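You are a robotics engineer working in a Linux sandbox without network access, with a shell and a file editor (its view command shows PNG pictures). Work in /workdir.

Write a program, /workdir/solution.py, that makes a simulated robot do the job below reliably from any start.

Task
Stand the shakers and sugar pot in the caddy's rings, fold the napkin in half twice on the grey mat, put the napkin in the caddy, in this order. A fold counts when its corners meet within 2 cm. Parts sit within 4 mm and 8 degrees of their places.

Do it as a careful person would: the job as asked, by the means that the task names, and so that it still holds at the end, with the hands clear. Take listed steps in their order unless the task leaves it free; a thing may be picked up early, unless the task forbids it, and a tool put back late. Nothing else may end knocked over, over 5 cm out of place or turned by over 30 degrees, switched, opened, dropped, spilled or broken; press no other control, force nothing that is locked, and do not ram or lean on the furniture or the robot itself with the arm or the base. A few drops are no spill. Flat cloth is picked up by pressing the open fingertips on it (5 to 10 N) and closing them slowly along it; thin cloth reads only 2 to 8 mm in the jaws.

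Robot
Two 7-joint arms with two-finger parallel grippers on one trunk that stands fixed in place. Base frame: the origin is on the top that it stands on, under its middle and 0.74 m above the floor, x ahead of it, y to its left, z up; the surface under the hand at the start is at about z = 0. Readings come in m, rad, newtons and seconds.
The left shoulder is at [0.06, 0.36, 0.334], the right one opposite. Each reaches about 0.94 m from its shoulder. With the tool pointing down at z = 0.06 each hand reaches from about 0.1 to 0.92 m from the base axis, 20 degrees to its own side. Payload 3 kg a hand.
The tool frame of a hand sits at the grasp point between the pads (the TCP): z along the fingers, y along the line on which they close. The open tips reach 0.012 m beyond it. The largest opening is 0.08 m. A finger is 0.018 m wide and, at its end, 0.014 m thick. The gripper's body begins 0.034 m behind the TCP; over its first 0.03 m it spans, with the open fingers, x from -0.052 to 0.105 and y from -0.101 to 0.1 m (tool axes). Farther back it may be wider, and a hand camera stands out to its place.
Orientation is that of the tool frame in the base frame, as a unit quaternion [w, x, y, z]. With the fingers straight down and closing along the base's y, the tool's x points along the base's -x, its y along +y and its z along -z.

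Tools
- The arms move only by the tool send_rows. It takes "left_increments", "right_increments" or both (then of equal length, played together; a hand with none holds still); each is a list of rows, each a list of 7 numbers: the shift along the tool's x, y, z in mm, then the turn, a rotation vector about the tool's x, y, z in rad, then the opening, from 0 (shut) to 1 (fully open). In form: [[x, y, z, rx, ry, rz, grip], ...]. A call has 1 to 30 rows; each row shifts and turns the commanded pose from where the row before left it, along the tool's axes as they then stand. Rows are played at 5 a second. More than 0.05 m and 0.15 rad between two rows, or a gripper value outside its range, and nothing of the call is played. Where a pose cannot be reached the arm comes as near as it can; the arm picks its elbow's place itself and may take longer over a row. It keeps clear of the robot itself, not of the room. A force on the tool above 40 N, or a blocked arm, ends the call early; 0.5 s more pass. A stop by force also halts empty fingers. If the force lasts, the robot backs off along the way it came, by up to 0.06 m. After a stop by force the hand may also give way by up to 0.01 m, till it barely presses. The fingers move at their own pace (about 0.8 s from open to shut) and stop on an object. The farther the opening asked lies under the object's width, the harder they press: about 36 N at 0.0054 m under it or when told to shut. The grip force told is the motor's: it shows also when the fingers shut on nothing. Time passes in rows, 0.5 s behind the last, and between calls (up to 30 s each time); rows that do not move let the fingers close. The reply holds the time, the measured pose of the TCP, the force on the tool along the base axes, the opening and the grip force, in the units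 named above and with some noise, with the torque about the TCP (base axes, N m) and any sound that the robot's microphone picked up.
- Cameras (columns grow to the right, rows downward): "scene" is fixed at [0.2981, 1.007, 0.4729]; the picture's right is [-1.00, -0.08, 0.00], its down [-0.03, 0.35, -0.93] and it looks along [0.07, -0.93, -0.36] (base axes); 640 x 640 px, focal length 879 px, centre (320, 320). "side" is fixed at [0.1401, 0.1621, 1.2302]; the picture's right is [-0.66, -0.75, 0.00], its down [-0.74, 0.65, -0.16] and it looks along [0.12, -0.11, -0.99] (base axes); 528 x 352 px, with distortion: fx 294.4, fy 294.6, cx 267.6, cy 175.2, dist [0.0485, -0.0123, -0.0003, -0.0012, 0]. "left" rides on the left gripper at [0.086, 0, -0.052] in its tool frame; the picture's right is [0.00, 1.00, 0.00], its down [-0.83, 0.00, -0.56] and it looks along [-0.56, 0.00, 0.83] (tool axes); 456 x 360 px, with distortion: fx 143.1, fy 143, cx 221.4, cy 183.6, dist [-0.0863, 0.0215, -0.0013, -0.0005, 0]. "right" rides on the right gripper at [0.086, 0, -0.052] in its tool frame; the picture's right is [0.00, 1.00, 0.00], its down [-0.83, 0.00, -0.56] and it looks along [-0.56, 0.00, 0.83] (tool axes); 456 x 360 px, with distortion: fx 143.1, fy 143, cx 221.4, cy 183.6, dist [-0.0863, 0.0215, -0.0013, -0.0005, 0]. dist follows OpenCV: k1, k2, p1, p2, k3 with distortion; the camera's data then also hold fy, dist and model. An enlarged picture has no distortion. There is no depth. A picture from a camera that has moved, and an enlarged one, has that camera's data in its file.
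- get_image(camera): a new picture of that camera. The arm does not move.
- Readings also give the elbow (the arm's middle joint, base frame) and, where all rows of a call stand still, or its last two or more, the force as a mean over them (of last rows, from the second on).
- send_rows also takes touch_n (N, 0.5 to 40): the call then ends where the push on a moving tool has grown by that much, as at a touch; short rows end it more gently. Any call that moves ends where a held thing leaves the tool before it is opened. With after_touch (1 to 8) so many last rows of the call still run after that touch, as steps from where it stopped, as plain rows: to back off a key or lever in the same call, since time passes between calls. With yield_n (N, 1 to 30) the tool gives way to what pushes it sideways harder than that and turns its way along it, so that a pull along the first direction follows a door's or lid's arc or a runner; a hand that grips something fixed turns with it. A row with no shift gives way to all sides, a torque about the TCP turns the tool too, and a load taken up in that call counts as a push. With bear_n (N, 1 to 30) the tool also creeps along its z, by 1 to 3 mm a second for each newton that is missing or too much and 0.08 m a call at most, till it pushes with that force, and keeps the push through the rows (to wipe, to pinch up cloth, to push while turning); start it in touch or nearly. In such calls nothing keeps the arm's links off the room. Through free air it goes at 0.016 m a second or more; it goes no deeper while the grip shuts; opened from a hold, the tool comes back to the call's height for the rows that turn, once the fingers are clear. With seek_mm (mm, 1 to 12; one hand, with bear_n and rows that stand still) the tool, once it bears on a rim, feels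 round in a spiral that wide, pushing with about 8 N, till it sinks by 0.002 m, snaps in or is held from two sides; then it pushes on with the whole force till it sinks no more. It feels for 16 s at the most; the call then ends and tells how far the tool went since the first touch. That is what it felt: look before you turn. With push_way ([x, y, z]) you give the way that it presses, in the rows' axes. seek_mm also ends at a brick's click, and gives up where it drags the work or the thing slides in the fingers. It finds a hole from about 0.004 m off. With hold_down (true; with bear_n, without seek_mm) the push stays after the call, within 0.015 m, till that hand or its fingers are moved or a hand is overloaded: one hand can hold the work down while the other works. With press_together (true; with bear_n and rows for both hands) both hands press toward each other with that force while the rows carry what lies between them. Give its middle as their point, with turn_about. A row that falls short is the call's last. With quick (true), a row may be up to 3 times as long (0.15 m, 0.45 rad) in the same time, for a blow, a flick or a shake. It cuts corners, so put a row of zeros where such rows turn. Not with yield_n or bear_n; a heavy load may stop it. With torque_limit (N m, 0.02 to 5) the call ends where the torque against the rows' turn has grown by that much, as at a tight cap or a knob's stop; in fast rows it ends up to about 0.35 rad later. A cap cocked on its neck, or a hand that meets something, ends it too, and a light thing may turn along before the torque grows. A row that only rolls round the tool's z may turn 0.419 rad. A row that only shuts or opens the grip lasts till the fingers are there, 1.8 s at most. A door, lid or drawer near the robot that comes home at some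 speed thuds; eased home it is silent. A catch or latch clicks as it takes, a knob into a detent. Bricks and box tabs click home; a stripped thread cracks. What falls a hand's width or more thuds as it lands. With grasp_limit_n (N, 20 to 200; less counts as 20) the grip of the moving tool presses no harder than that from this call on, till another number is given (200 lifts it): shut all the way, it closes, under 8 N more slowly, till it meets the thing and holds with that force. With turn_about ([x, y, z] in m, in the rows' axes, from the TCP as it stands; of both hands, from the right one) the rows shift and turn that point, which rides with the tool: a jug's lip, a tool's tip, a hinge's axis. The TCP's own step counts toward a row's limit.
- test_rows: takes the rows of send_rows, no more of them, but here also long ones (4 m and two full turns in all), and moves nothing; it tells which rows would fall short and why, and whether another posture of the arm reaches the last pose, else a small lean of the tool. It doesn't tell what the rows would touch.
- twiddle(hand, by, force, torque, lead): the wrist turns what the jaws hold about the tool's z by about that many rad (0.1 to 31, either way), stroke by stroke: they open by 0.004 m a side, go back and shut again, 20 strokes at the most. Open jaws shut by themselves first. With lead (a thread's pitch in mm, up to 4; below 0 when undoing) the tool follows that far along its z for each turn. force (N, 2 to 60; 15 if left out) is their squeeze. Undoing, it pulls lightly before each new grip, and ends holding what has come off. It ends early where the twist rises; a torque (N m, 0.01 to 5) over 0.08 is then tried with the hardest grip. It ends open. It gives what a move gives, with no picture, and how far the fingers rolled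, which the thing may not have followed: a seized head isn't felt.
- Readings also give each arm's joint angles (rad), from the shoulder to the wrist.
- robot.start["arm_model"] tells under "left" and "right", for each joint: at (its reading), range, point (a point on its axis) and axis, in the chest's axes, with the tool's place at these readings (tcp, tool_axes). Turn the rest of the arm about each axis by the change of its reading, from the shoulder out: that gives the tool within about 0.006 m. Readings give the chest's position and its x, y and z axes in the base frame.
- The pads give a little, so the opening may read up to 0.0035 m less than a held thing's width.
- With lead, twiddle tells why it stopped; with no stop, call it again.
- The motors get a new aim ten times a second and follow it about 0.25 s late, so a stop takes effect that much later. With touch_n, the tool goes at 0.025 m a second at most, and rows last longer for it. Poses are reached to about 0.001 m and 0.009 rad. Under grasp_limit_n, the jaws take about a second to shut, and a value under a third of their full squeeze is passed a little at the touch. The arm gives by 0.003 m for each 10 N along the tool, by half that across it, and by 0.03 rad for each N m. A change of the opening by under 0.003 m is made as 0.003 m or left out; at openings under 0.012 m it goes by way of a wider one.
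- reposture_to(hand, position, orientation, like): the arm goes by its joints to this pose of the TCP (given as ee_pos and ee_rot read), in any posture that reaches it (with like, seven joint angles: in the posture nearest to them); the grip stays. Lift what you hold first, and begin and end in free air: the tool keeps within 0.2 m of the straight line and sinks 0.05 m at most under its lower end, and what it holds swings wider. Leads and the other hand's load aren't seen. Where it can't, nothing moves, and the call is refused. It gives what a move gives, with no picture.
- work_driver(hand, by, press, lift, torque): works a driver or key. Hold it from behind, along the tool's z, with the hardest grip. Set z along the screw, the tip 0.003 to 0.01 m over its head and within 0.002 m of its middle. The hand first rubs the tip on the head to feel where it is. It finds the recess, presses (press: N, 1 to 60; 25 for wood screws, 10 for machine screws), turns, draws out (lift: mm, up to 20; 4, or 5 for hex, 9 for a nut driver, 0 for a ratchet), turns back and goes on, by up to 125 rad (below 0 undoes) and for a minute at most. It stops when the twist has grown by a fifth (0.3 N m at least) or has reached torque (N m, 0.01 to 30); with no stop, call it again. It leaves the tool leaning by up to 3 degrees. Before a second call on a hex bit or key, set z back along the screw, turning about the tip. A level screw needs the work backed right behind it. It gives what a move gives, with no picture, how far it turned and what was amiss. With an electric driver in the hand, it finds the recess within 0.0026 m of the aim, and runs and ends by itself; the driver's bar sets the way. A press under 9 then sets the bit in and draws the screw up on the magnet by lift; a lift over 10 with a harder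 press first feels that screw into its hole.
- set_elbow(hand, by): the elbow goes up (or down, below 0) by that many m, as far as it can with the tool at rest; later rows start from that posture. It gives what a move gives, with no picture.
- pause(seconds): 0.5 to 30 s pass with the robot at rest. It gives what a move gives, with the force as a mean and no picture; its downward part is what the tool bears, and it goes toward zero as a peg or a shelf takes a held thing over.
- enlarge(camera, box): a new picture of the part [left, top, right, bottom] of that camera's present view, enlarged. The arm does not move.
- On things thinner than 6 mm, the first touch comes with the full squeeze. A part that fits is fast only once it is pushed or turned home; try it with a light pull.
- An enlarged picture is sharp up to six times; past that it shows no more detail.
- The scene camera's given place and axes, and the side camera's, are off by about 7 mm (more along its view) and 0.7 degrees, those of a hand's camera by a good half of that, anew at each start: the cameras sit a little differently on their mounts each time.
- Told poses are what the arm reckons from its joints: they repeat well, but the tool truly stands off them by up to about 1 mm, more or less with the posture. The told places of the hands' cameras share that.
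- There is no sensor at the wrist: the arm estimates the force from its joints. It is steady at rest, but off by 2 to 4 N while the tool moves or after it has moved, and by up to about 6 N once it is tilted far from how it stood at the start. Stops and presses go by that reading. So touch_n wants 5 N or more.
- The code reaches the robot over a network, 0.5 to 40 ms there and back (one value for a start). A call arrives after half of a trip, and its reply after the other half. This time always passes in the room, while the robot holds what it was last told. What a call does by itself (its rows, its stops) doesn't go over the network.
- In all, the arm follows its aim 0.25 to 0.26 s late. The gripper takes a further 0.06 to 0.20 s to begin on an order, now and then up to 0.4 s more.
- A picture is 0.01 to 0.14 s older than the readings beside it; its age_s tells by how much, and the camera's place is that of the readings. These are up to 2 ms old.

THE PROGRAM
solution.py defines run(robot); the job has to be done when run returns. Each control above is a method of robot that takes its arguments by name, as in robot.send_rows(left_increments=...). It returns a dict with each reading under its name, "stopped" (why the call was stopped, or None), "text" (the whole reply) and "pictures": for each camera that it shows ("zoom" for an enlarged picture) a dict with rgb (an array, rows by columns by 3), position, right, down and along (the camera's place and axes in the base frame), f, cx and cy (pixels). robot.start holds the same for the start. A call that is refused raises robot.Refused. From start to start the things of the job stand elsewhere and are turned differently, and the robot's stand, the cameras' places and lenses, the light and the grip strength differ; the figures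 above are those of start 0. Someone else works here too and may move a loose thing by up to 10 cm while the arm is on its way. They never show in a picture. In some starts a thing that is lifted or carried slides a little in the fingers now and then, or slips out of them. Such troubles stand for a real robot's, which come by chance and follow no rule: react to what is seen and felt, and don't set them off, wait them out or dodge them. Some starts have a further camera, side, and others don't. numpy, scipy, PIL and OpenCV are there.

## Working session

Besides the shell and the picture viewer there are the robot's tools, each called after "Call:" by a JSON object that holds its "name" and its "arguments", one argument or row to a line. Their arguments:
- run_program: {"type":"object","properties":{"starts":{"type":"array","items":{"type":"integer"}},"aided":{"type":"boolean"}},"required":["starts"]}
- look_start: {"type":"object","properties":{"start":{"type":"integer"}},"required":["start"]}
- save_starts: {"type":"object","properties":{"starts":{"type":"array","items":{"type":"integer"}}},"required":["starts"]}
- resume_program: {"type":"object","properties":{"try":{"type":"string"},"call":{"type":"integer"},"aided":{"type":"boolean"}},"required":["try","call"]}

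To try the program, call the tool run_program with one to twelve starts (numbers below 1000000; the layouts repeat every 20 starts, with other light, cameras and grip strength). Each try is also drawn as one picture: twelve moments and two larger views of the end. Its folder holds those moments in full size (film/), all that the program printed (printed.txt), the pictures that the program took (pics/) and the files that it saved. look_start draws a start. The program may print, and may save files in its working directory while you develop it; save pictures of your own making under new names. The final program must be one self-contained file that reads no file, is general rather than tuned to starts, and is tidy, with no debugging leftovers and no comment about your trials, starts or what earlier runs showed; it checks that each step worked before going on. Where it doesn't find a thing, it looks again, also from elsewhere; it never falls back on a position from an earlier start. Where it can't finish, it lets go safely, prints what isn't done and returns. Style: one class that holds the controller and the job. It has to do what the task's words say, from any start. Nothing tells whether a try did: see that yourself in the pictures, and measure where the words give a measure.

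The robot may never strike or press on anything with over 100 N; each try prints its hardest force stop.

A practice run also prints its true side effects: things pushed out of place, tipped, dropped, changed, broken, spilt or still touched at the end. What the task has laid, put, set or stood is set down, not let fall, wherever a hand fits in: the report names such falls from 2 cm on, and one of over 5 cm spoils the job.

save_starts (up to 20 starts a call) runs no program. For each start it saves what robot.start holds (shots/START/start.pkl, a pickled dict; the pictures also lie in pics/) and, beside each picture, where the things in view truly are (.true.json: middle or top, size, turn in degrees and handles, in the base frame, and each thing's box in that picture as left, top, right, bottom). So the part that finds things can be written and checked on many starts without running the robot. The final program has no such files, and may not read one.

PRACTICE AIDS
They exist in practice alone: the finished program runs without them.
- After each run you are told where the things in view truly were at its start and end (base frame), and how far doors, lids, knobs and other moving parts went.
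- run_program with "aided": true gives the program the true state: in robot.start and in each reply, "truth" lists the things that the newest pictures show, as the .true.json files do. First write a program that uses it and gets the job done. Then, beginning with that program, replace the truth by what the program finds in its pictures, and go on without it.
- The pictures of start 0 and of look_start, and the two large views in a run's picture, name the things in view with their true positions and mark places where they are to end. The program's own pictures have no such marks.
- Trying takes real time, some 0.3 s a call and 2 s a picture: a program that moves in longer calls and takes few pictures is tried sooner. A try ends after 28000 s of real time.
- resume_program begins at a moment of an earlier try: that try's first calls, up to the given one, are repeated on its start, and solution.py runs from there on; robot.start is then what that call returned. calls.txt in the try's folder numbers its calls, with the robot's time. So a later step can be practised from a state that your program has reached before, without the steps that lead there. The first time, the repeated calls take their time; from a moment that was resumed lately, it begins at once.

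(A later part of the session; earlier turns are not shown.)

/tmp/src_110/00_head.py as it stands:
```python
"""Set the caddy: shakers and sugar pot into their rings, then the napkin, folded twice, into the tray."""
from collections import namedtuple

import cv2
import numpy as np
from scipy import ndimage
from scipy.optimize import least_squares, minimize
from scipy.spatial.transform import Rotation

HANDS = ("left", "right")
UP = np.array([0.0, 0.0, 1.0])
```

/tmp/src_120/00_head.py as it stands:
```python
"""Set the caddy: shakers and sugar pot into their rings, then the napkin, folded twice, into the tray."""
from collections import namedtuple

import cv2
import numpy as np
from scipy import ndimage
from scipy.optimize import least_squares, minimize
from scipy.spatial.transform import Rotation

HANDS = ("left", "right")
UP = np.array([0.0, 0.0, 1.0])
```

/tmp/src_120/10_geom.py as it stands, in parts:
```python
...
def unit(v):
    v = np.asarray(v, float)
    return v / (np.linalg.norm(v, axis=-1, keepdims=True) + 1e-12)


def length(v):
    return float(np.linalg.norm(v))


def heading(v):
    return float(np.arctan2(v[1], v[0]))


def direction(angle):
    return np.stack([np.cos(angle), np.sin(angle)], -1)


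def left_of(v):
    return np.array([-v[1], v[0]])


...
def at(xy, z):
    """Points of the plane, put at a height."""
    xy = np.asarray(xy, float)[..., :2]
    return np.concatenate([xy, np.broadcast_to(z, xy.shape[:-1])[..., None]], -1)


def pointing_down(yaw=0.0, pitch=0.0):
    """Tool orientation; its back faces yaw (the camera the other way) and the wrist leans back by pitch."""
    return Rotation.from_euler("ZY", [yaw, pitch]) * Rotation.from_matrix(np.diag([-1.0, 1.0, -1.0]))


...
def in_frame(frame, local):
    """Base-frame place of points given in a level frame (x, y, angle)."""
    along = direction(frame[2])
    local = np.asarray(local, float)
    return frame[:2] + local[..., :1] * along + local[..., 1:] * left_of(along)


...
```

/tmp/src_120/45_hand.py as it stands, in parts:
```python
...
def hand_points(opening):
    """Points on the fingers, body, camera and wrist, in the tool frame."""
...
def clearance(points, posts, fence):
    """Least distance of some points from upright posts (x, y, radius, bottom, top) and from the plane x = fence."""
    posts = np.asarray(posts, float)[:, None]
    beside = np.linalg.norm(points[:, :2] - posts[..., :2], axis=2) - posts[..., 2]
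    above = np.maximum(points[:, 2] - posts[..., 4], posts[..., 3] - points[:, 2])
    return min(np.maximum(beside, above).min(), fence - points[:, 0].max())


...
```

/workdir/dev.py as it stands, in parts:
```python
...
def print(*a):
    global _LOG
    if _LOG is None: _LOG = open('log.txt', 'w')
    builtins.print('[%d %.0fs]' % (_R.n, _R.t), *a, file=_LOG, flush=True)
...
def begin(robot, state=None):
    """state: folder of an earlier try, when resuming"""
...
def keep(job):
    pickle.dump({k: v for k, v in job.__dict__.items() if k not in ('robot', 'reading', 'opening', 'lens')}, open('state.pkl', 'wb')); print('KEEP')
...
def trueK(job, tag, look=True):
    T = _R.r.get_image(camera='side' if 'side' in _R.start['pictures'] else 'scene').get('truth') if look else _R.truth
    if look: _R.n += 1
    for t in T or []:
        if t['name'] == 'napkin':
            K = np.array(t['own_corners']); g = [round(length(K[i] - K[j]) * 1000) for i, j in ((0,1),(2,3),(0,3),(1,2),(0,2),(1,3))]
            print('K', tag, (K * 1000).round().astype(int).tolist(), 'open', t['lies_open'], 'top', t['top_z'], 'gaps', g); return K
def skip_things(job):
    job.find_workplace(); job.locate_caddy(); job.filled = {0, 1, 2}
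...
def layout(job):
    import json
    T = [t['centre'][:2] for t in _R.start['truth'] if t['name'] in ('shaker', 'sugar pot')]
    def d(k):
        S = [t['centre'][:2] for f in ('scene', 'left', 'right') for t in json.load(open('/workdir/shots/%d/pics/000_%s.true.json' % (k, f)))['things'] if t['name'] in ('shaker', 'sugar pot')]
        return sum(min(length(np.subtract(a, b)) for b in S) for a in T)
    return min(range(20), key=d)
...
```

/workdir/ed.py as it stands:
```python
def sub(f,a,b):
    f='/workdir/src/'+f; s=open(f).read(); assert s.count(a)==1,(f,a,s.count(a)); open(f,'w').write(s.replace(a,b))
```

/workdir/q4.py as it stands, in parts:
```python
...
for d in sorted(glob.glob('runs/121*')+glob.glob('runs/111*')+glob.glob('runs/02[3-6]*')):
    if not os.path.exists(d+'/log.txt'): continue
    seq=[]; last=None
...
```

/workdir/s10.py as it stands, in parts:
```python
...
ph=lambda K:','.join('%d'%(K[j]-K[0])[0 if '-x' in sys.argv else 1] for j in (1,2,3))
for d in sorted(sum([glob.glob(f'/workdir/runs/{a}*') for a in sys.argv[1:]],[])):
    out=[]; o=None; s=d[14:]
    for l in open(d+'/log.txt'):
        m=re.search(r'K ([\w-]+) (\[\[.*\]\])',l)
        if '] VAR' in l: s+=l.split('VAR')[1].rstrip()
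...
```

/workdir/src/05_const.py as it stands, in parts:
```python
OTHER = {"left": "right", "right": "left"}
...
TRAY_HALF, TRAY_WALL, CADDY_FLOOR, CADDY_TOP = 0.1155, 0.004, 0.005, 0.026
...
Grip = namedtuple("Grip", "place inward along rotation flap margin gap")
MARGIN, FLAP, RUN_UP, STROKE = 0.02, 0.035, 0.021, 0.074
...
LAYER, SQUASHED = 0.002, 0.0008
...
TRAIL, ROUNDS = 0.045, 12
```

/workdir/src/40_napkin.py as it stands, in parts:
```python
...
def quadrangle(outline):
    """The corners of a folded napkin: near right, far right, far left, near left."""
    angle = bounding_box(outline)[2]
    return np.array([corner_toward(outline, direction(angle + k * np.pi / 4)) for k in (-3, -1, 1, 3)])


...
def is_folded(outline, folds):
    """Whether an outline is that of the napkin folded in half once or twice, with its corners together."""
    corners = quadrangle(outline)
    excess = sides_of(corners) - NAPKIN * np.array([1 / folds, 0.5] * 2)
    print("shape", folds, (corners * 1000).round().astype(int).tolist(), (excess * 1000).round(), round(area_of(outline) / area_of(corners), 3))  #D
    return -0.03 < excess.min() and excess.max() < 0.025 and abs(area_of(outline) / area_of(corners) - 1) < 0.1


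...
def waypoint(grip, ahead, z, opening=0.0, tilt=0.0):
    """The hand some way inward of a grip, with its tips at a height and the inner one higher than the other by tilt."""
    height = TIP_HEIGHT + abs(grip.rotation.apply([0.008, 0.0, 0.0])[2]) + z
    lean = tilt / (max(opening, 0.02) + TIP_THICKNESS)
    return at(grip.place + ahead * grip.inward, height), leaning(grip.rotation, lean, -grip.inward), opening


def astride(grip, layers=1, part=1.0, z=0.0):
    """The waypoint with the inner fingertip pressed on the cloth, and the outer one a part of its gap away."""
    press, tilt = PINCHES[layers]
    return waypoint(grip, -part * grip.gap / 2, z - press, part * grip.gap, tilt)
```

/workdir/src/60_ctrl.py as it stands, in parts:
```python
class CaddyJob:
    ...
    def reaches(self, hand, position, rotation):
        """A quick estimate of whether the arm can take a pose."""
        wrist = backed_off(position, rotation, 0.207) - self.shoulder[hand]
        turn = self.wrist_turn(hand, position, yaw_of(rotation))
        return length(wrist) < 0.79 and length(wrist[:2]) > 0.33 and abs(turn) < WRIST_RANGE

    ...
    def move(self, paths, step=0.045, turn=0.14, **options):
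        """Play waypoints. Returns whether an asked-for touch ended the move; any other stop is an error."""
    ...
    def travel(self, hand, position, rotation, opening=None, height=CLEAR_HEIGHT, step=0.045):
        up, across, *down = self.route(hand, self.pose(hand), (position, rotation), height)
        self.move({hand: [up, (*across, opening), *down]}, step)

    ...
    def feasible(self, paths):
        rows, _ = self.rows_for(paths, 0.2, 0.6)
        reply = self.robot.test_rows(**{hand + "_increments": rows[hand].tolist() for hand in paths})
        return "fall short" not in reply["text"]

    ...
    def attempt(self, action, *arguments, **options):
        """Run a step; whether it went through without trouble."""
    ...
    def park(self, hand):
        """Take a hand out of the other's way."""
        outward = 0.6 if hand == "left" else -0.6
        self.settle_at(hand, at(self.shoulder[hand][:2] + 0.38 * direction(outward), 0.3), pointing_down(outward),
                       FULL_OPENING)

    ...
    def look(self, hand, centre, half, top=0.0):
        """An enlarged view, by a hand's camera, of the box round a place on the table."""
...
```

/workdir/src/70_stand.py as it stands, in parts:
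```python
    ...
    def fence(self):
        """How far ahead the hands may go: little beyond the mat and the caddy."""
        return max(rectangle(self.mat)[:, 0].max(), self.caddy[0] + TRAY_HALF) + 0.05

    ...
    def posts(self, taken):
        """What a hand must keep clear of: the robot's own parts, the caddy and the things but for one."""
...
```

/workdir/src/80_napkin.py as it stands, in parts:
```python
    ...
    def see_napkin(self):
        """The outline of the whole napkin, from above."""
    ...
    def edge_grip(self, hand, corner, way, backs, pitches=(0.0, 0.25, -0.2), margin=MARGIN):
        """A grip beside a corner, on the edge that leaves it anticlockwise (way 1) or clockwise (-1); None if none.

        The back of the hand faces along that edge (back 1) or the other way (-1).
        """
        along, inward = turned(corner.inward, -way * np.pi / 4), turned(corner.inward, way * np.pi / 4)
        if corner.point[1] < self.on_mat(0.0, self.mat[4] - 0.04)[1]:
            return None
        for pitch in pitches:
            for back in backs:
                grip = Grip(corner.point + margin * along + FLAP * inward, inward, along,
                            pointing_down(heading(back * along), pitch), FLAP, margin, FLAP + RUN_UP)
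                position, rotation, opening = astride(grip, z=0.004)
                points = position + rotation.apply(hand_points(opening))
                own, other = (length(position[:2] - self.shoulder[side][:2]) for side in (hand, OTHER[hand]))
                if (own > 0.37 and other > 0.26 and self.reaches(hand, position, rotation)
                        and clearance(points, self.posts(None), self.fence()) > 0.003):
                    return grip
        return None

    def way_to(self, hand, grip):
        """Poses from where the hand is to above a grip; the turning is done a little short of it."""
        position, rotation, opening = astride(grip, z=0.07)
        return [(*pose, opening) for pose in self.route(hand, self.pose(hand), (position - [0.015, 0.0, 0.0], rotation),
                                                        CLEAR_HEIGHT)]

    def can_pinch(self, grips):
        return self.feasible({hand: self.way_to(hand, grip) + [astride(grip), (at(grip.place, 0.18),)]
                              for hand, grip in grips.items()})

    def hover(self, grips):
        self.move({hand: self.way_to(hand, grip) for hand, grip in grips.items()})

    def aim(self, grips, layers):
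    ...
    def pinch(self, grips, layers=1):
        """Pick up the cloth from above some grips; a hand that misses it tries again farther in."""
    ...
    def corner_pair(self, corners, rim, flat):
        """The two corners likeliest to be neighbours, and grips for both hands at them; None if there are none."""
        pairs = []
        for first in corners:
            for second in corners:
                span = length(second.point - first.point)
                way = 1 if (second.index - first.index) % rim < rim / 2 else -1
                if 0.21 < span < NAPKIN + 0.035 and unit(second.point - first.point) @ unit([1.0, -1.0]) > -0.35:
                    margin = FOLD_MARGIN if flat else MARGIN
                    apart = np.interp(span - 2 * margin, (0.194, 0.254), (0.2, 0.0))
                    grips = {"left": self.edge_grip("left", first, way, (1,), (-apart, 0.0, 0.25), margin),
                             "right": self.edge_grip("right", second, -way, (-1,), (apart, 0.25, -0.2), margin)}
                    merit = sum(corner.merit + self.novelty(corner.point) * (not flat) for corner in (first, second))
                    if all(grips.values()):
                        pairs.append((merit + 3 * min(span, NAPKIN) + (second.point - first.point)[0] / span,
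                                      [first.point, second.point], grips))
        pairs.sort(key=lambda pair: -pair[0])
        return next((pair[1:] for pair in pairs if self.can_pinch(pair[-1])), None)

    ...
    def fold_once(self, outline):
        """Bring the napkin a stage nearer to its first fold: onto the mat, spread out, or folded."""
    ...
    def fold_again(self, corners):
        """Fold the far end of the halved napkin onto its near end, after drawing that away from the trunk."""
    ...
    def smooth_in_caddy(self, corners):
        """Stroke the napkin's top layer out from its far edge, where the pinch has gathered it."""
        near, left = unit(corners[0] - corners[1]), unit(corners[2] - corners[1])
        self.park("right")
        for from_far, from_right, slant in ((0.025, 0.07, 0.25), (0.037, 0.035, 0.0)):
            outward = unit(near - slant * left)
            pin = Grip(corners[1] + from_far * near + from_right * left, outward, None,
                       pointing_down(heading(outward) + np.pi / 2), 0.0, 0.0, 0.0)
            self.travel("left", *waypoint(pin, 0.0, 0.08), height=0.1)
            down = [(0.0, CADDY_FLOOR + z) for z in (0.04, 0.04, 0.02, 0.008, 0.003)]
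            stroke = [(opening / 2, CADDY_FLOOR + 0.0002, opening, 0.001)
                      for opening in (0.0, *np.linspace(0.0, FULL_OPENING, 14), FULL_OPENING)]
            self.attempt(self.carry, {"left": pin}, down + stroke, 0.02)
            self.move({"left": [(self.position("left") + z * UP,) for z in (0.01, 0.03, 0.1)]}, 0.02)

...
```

View /workdir/v/m.png

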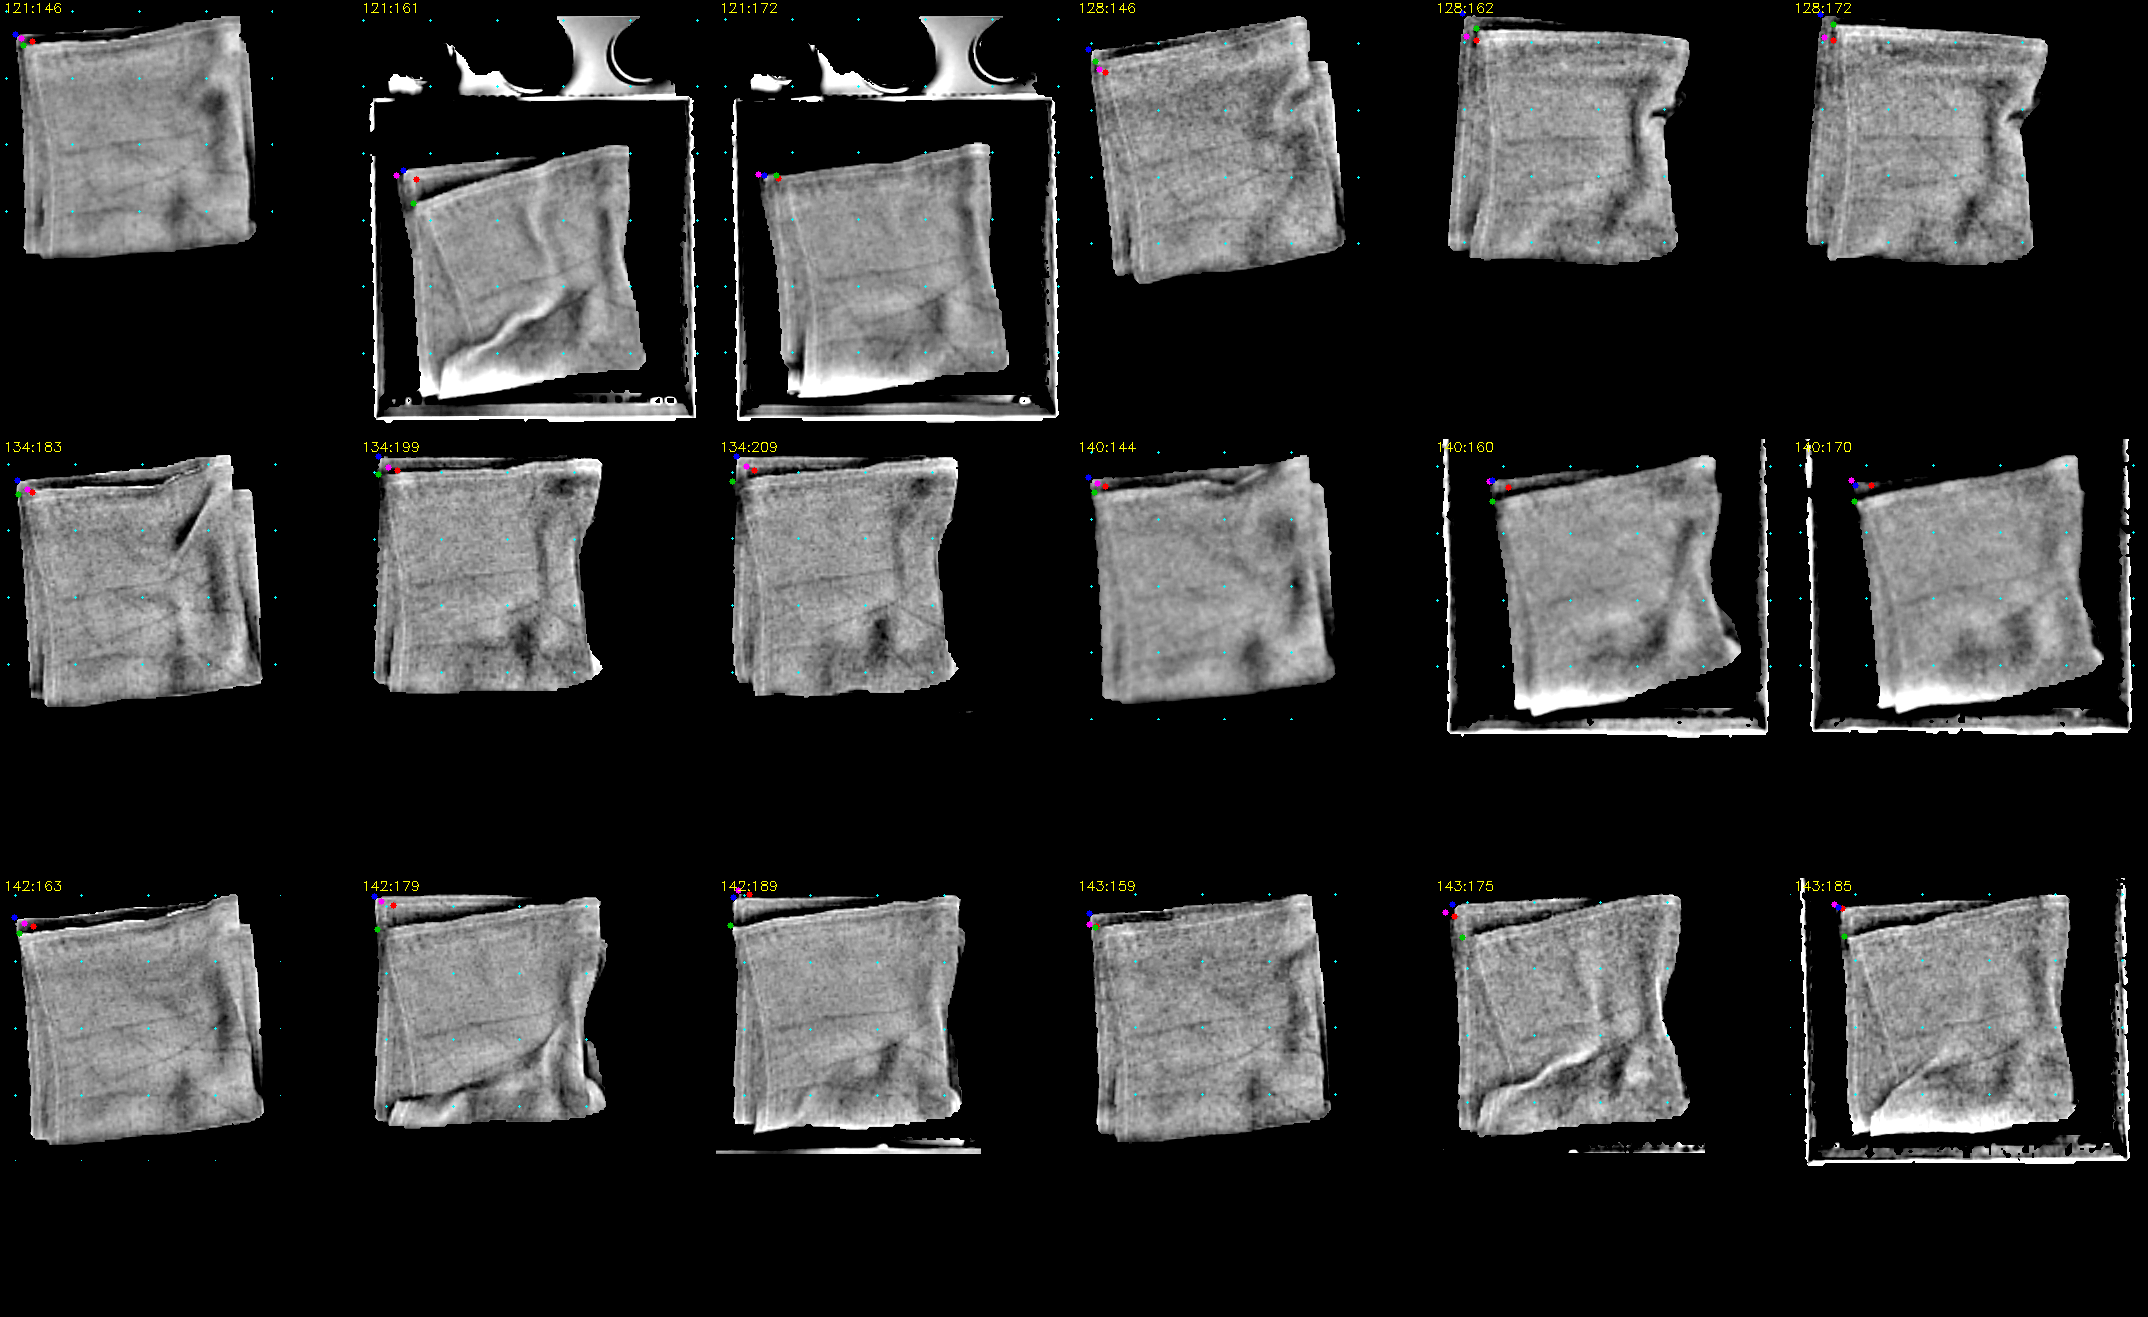

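```bash
cd /workdir; cat > s11.py <<'E'
# s11.py runs: motion of A,B,C,D during the 4-layer pinch, then offsets in the tray
import sys,glob,re,ast,numpy as np
f=lambda K:''.join('(%d %d)'%tuple(k[:2]) for k in K)
for d in sorted(sum([glob.glob(f'/workdir/runs/{a}*') for a in sys.argv[1:]],[])):
    s=d[14:17]+d[23:]; o=None
    for l in open(d+'/log.txt'):
        m=re.search(r'K ([\w-]+) (\[\[.*\]\])',l)
        if '] VAR' in l: s+=l.split('VAR')[1].rstrip().replace('0.0','.0').replace(' ','')
        if o is not None and 'press' in l: s+=' F'+'/'.join('%d'%float(x) for x in re.findall(r'\), (-?[\d.]+),',l))
        if o is not None and 'w pinch' in l: s+=' w'+'/'.join('%d'%(1e4*x) for x in ast.literal_eval(l.split('pinch ')[1]))
        if o is not None and 'Trouble' in l: s+=' T'
        if m:
            K=np.array(ast.literal_eval(m.group(2))); t=m.group(1); sp=np.linalg.norm(K[:,None]-K,axis=2).max()
            if t=='seen2' and o is None: o=K; s+=' [%d]'%sp
            elif o is not None and t=='held': s+=' '+f(K-o)
            elif t=='seen2': last=K; s+=' %d'%sp
    if o is not None: print(s,f(last[1:]-last[0]) if 'last' in dir() else '')
E
python3 s11.py 119 120 121
```

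```text
1190(.0005,.04,0)(-.02,.04) [15] F7 w26 (2 -7)(2 -7)(3 -7)(3 -7) 33 (-5 27)(-17 28)(-5 33)
11910(.0005,.04,0)(-.02,.04) [18] F10 w46 (5 -8)(5 -8)(5 -8)(12 -4) 26 (-1 11)(-8 10)(16 21)
11911(.0005,.054,0)(-.02,.04) [11] F8 w33 (8 -7)(7 -7)(8 -7)(11 -9) 19 (4 17)(-6 16)(8 14)
1192(.0005,.054,0)(-.02,.04) [14] F7 w41 (10 -9)(10 -9)(11 -8)(19 -7) 38 (2 7)(-13 17)(25 11)
1193(.0005,.047,-.015)(-.02,.04) [16] F8 w51 (19 -16)(19 -15)(21 -19)(24 -14) 50 (3 12)(-15 9)(35 6)
1194(.0005,.04,0)(-.02,.04) [15] F6 w41 (0 -6)(0 -7)(1 -7)(2 -8) 14 (1 9)(-10 10)(-2 14)
1195(.0005,.054,0)(-.02,.04) [13] F9 w34 (10 -14)(9 -13)(10 -14)(12 -16) 17 (3 17)(-8 7)(0 11)
1196(.0005,.047,-.015)(-.02,.04) [12] F8 w34 (9 -14)(8 -14)(8 -15)(19 -5) 26 (6 12)(-6 7)(17 17)
1197(.0005,.04,0)(-.02,.04) [11] F13 w31 (6 -5)(6 -5)(7 -6)(13 -5) 18 (4 13)(-8 9)(10 14)
1198(.0005,.054,0)(-.02,.04) [11] F7 w33 (14 -13)(14 -13)(15 -14)(34 -10) 34 (4 13)(-3 6)(31 7)
1199(.0005,.047,-.015)(-.02,.04) [17] F9 w32 (8 -13)(7 -13)(8 -13)(17 -4) 32 (6 10)(-7 11)(24 16)
1200(.047,.001) [12] F10 w43 (5 -4)(5 -4)(6 -5)(8 -4) 17 13 11 (-1 8)(-8 7)(-4 9)
12010(.054,.001) [15] F9 w33 (12 -17)(11 -18)(14 -16)(33 -14) 37 19 20 (1 15)(-5 17)(1 20)
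12011(.047,.003) [13] F8 w36 (6 -10)(5 -10)(6 -10)(16 -9) 27 17 16 (2 14)(-2 12)(11 12)
12012(.054,.003) [11] F11 w43 (16 -13)(15 -14)(17 -14)(31 -12) 31 30 28 (4 14)(-1 6)(27 5)
1202(.054,.001) [25] F10 w38 (3 -13)(3 -12)(3 -13)(5 -9) 32 31 32 (0 16)(-26 18)(-15 22)
1203(.047,.003) [17] F9 w43 (5 -5)(5 -4)(6 -5)(7 -4) 21 22 22 (-1 17)(-5 12)(10 19)
1204(.054,.003) [16] F6 w41 (3 -10)(3 -10)(5 -10)(6 -11) 17 21 24 (6 7)(-13 10)(11 7)
1205(.047,.001) [17] F10 w41 (4 -2)(4 -3)(5 -2)(5 -3) 17 16 16 (1 13)(-6 15)(6 14)
1206(.054,.001) [15] F7 w42 (6 -12)(6 -11)(6 -12)(9 -13) 19 21 22 (2 10)(-15 17)(-4 13)
1207(.047,.003) [15] F11 w47 (12 -13)(12 -13)(13 -14)(17 -14) 35 34 31 (2 11)(-14 6)(17 10)
1208(.054,.003) [16] F7 w39 (-3 -7)(-3 -8)(-2 -3)(5 -2) 37 37 29 (3 17)(-3 18)(20 22)
1209(.047,.001) [31] F11 w33 (7 -15)(6 -15)(6 -16)(5 -14) 22 21 19 (5 15)(-12 15)(1 11)
121121 [13] F12 w32 (3 -11)(3 -11)(4 -11)(14 -6) 25 14 (3 14)(0 5)(0 14)
121128 [21] F8 w36 (8 -12)(7 -12)(8 -13)(10 -12) 22 21 (2 7)(-17 -3)(-10 8)
121134 [14] F8 w40 (2 -4)(2 -4)(3 -5)(5 -8) 17 19 (3 6)(-8 -7)(11 -10)
121135 [32] F12 w35 (2 -9)(2 -7)(2 -8)(4 -9) 25 25 (15 20)(13 9)(-3 17)
121136 [20] F9 w33 (4 -7)(4 -8)(6 -8)(6 -11) 16 18 (1 8)(-16 8)(0 7)
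121137 [26] F4 w35 (-4 -5)(-3 -3)(-4 -4)(-4 -3) 20 27 (-13 21)(-10 6)(-4 8)
121139 [13] F8 w31 (10 -10)(11 -10)(12 -10)(18 -10) 26 16 (4 9)(3 1)(12 8)
121140 [13] F10 w34 (8 -5)(8 -6)(11 -6)(12 -8) 15 17 (4 14)(3 3)(15 3)
121142 [15] F9 w35 (9 -9)(9 -9)(11 -10)(15 -10) 25 26 (3 8)(5 -3)(25 -4)
121143 [11] F8 w32 (5 -11)(5 -11)(5 -11)(17 -6) 25 25 (3 6)(2 4)(23 9)
```

```bash
cd /workdir; ls /tmp/src_1* /tmp/e_* runs/109_start0 2>/dev/null | grep -v "^p[0-9]" | tr '\n' ' '; python3 st.py 109 | cut -c1-200; grep -n -A26 "def put_in_caddy" /tmp/src_110/80_napkin.py; grep -A12 "def spine_grip" /tmp/src_110/40_napkin.py
```

```text
/tmp/e_W.py /tmp/e_fold2.py  /tmp/src_100: 00_head.py 05_const.py 10_geom.py 20_pics.py 30_things.py 40_napkin.py 45_hand.py 60_ctrl.py 70_stand.py 80_napkin.py  /tmp/src_110: 00_head.py 05_const.py 10_geom.py 20_pics.py 30_things.py 40_napkin.py 45_hand.py 60_ctrl.py 70_stand.py 80_napkin.py  /tmp/src_120: 00_head.py 05_const.py 10_geom.py 20_pics.py 30_things.py 40_napkin.py 45_hand.py 60_ctrl.py 70_stand.py 80_napkin.py 90_run.py  runs/109_start0: calls.txt film film.png log.txt pics printed.txt solution.py start.pkl state.pkl 0 0: n4 F1(1 6 -4)(-1 -9 7) |(0 9 1)(-12 0 6)(0 3 10) 15 |(0 9 1)(-12 0 6)(0 3 10) 15 |(1 10 1)(2 -2 2)(37 1 20) 42 |(-3 11 0)(-3 -1 1)(10 11 39) 41 |(-1 12 -1)(-1 0 2)(1 15 20) 25 T1  stopped in row 
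2 1: n4 F1(4 3 -2)(-1 -5 5) |(3 7 1)(-7 4 3)(7 4 11) 16 |(3 7 1)(-7 4 3)(7 4 11) 16 |(-1 13 11)(-10 -1 12)(6 4 8) 17 |(5 8 11)(-2 -2 21)(11 0 21) 23 |(12 -4 -5)(27 -30 -8)(23 -24 -9) 41
3 2: n4 F1(-12 -9 14)(-16 -12 9) |(-14 -19 0)(-18 -11 0)(-11 -5 19) 23 |(-14 -19 0)(-18 -11 0)(-11 -5 19) 23 |(-12 -27 0)(-13 -24 1)(-1 -25 4) 29 |(-26 -28 0)(-25 -28 1)(-10 -32 6) 38 |(-5 -27 -10)(-7
4 0: n4 F1(3 4 -2)(-2 -9 7) |(1 7 1)(-7 -2 7)(2 5 12) 13 |(1 7 1)(-7 -2 7)(2 5 12) 13 |(27 7 1)(28 1 1)(31 4 12) 33 |(-7 16 -7)(-8 -1 -4)(-21 3 10) 25 T2  stopped in row 14 (right hand): the force on 
5 1: n4 F1(4 4 -3)(-1 -6 5) |(2 8 1)(-11 -5 8)(8 -7 2) 20 |(2 8 1)(-11 -5 8)(8 -7 2) 20 |(21 3 9)(-5 -6 1)(19 -15 14) 28 |(11 8 12)(-13 -3 0)(9 -8 22) 31 |(21 6 2)(-4 0 2)(39 -3 0) 43 T3  stopped in r
6 2: n4 F1(2 5 -3)(-2 -8 6) |(0 9 1)(-14 5 5)(-3 6 10) 15 |(0 9 1)(-14 5 5)(-3 6 10) 15 |(1 7 0)(-16 -1 0)(-7 -2 8) 18 |(0 7 0)(-20 -2 0)(-10 -3 1) 21 |(-3 6 2)(-26 -3 -4)(-12 -4 -1) 26
7 0: n4 F1(3 3 -2)(0 -7 6) |(1 7 1)(-7 0 8)(4 4 10) 12 |(1 7 1)(-7 0 8)(4 4 10) 12 |(8 10 0)(7 3 2)(40 -1 19) 44 |(-6 12 -2)(-15 7 -2)(-1 10 37) 41 |(-3 11 0)(-7 7 -2)(-28 8 25) 38 T1  stopped in row 
8 1: n3 F1(2 5 -4)(-2 -9 6) |(1 9 1)(-17 -1 8)(-2 8 13) 21 |(1 9 1)(-17 -1 8)(-2 8 13) 21 |(5 11 18)(-17 -10 0)(-13 -1 21) 35 |(1 7 1)(-14 -11 9)(-13 -14 22) 32 |(3 7 3)(-9 -18 7)(-1 -21 3) 28 T1  sto
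9 2: n3 F1(3 4 -2)(-1 -7 4) |(3 6 1)(-8 0 6)(0 5 4) 13 |(3 6 1)(-8 0 6)(0 5 4) 13 |(3 8 1)(-11 4 6)(0 5 8) 15 |(11 7 0)(-4 4 0)(18 0 6) 23 |(9 5 2)(-6 1 0)(15 6 11) 24
10 0: n4 F1(1 4 -2)(-4 -8 8) |(-1 7 1)(-16 -4 0)(-3 4 13) 20 |(-1 7 1)(-16 -4 0)(-3 4 13) 20 |(-6 15 8)(-9 -4 -2)(-7 -1 25) 27 |(-18 18 0)(-27 3 -10)(-17 5 7) 28 |(-6 12 0)(1 1 2)(-18 1 4) 19 T1  stop
11 1: n4 F1(2 5 -5)(0 -5 7) |(1 11 0)(-5 0 4)(5 3 9) 13 |(1 11 0)(-5 0 4)(5 3 9) 13 |(5 10 0)(4 0 0)(11 1 0) 11 |(3 11 1)(2 1 1)(9 -2 -1) 14 |(5 11 5)(9 -2 6)(20 -1 2) 20
12 2: n3 F1(2 7 -4)(-3 -8 5) |(1 10 1)(-9 -2 6)(4 4 12) 16 |(1 10 1)(-9 -2 6)(4 4 12) 16 |(3 10 1)(1 -3 1)(31 -4 15) 34 |(-3 11 0)(-3 -4 0)(44 -3 11) 50 |(-11 10 -1)(-14 -2 -1)(14 2 26) 39
382:    def put_in_caddy(self, corners):
383-        """Lift the folded napkin by all its layers, near its open edge, and trail it into the tray."""
384-        flap, margin, press, gap = TRANSFER
385-        global PRESS
386-        PRESS = press
387-        grips = short_edge_grips(corners[[3, 0]], -1, flap, (0.024, margin), gap)
388-        grips = back_to_back(self.aim(grips, 4))
389-        self.pinch({hand: grip._replace(inward=-grip.inward, flap=0.15) for hand, grip in grips.items()}, 4)
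390-        trueK(self, "held")
391-        self.carry(grips, ((0.0, 0.02), (0.015, 0.07), (0.03, 0.17)), 0.02)
392-        self.carry(self.tray_grips(), ((0.075, 0.17),), 0.025)
393-        keep(self)
394-        self.set_down(*SET_DOWN, gap)
395-
396-    def tray_grips(self):
397-        half = length(self.span()) / 2
398-        return short_edge_grips([in_frame(self.caddy, (-0.022, side * half)) for side in (1, -1)], -1, 0.0, (0.0, 0.0), 0.0)
399-
400-    def set_down(self, roll, back, press, wide):
401-        grips = self.tray_grips()
402-        trueK(self, "air"); print('tcp', [self.position(h).tolist() for h in HANDS])
403-        floor = CADDY_FLOOR + 4 * SQUASHED
404-        self.carry(grips, [(ahead, floor + z, 0.0, tilt) for ahead, z, tilt in roll], 0.01)
405-        trueK(self, "laid"); print('tcp', [self.position(h).tolist() for h in HANDS])
406-        self.held, self.napkin = [], self.caddy[:2]
407-        self.attempt(self.carry, grips, [(part * (wide / 2 - back), floor - press, part * wide) for part in (0, *np.linspace(0, 1, 16), 1)])
408-        trueK(self, "open"); print('tcp', [self.position(h).tolist() for h in HANDS]); print("w open", [self.reading[hand + "_ft_force"] for hand in HANDS])
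```

```bash
cd /workdir; python3 - <<'E'
from ed import sub
sub('80_napkin.py','''        for pitch in pitches:
            for back in backs:
                grip = Grip(corner.point + margin * along + FLAP * inward, inward, along,
                            pointing_down(heading(back * along), pitch), FLAP, margin, FLAP + RUN_UP)
                position, rotation, opening = astride(grip, z=0.004)
                points = position + rotation.apply(hand_points(opening))
                own, other = (length(position[:2] - self.shoulder[side][:2]) for side in (hand, OTHER[hand]))
                if (own > 0.37 and other > 0.26 and self.reaches(hand, position, rotation)
                        and clearance(points, self.posts(None), self.fence()) > 0.003):
                    return grip
        return None
''','''        for pitch, run_up, back in product(pitches, (RUN_UP, 0.014, 0.008), backs):
            grip = Grip(corner.point + margin * along + FLAP * inward, inward, along,
                        pointing_down(heading(back * along), pitch), FLAP, margin, FLAP + run_up)
            position, rotation, opening = astride(grip, z=0.004)
            points = position + rotation.apply(hand_points(opening))
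            own, other = (length(position[:2] - self.shoulder[side][:2]) for side in (hand, OTHER[hand]))
            if (own > 0.37 and other > 0.26 and self.reaches(hand, position, rotation)
                    and clearance(points, self.posts(None), self.fence()) > 0.003):
                return grip
        return None
''')
sub('00_head.py','from collections import namedtuple\n','from collections import namedtuple\nfrom itertools import product\n')
sub('80_napkin.py','''    def can_pinch(self, grips):
        return self.feasible({hand: self.way_to(hand, grip) + [astride(grip), (at(grip.place, 0.18),)]
                              for hand, grip in grips.items()})

    def hover(self, grips):
        self.move({hand: self.way_to(hand, grip) for hand, grip in grips.items()})
''','''    def approach(self, grips):
        """Ways to above some grips, taken together or one hand first, after which the arms can pinch; None if none."""
        for waiting in (None, *grips) if len(grips) > 1 else (None,):
            wait = [(None,)] * (3 if waiting else 0)
            ways = {hand: wait + self.way_to(hand, grip) if hand == waiting else self.way_to(hand, grip) + wait
                    for hand, grip in grips.items()}
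            if self.feasible({hand: ways[hand] + [astride(grip), (at(grip.place, 0.12),)]
                              for hand, grip in grips.items()}):
                return ways
        return None

    def hover(self, grips):
        self.move(self.approach(grips) or {hand: self.way_to(hand, grip) for hand, grip in grips.items()})
''')
sub('80_napkin.py','if self.can_pinch(pair[-1])), None)','if self.approach(pair[-1])), None)')
sub('80_napkin.py','((0.025, 0.07, 0.25), (0.037, 0.035, 0.0))','((0.016, 0.07, 0.25), (0.016, 0.035, 0.0))')
E
cat > e.py <<'E'
def tr(self, flap, shift, turn):
    c = quadrangle(self.last); along = unit(c[2] - c[3])
    def grip(frame):
        inward = direction(frame[2] - np.pi / 2 + turn)
        return Grip(in_frame(frame, (shift, 0)) + flap / np.cos(turn) * inward, inward, left_of(inward), pointing_down(frame[2] + turn), flap, .08, min(.08, flap / np.cos(turn) + RUN_UP))
    g = grip(np.r_[(c[2] + c[3]) / 2, heading(along)])
    self.park("right"); self.hover({"left": g})
    g = self.pinch({"left": g}, 4)["left"]; trueK(self, "held")
    end = grip(np.r_[in_frame(self.caddy, (-.006, .098)), self.caddy[2]])
    def st(back, z): return waypoint(end._replace(place=end.place - back * left_of(direction(self.caddy[2]))), 0, z)
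    self.move({"left": [waypoint(g, -.01, .025), (at((g.place + st(.238, 0)[0][:2]) / 2, TRAIL), )] + [st(*s) for s in ((.238, TRAIL), (.128, TRAIL), (.068, .04), (.003, .025), (0, .012), (0, CADDY_FLOOR + .004))]}, .012)
    self.held, self.napkin = [], self.caddy[:2]
    wide = flap + .005
    self.attempt(self.carry, {"left": end}, [(-part * wide / 2, CADDY_FLOOR + 4 * SQUASHED - .002, part * wide) for part in (0, *np.linspace(0, 1, 12), 1)])
    self.move({"left": [(self.position("left") + z * UP,) for z in (0.01, 0.03, 0.1)]}, 0.02)
    close_look(self)
    self.last = self.see_napkin()
def close_look(self):
    self.travel("left", at(in_frame(self.caddy, (-.03, -.03)), .12), pointing_down(self.caddy[2]), .08, .1)
    self.look("left", in_frame(self.caddy, (-.04, -.02)), .08); trueK(self, "close", False)
def until(job, folds):
    for _ in range(8):
        job.last = o = job.see_napkin()
        if job.folds == folds: keep(job); return
        if job.folds: is_folded(o, 1); job.fold_again(quadrangle(o))
        else: job.fold_once(o)
V = [(.047, .015, 0), (.047, .03, 0), (.045, .035, -.35)]
STARTS = [0, 2, 3, 4, 5, 6, 7, 8, 9, 10, 11, 13]
@guarded
def run(robot):
    job = begin(robot); v = V[STARTS.index(layout(job)) % len(V)]; print("VAR", v)
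    skip_things(job); until(job, 2); is_folded(job.last, 2)
    tr(job, *v); keep(job); job.smooth_in_caddy(quadrangle(job.last)); close_look(job); job.see_napkin()
E
sh mk.sh
```

```text
(no output)
```

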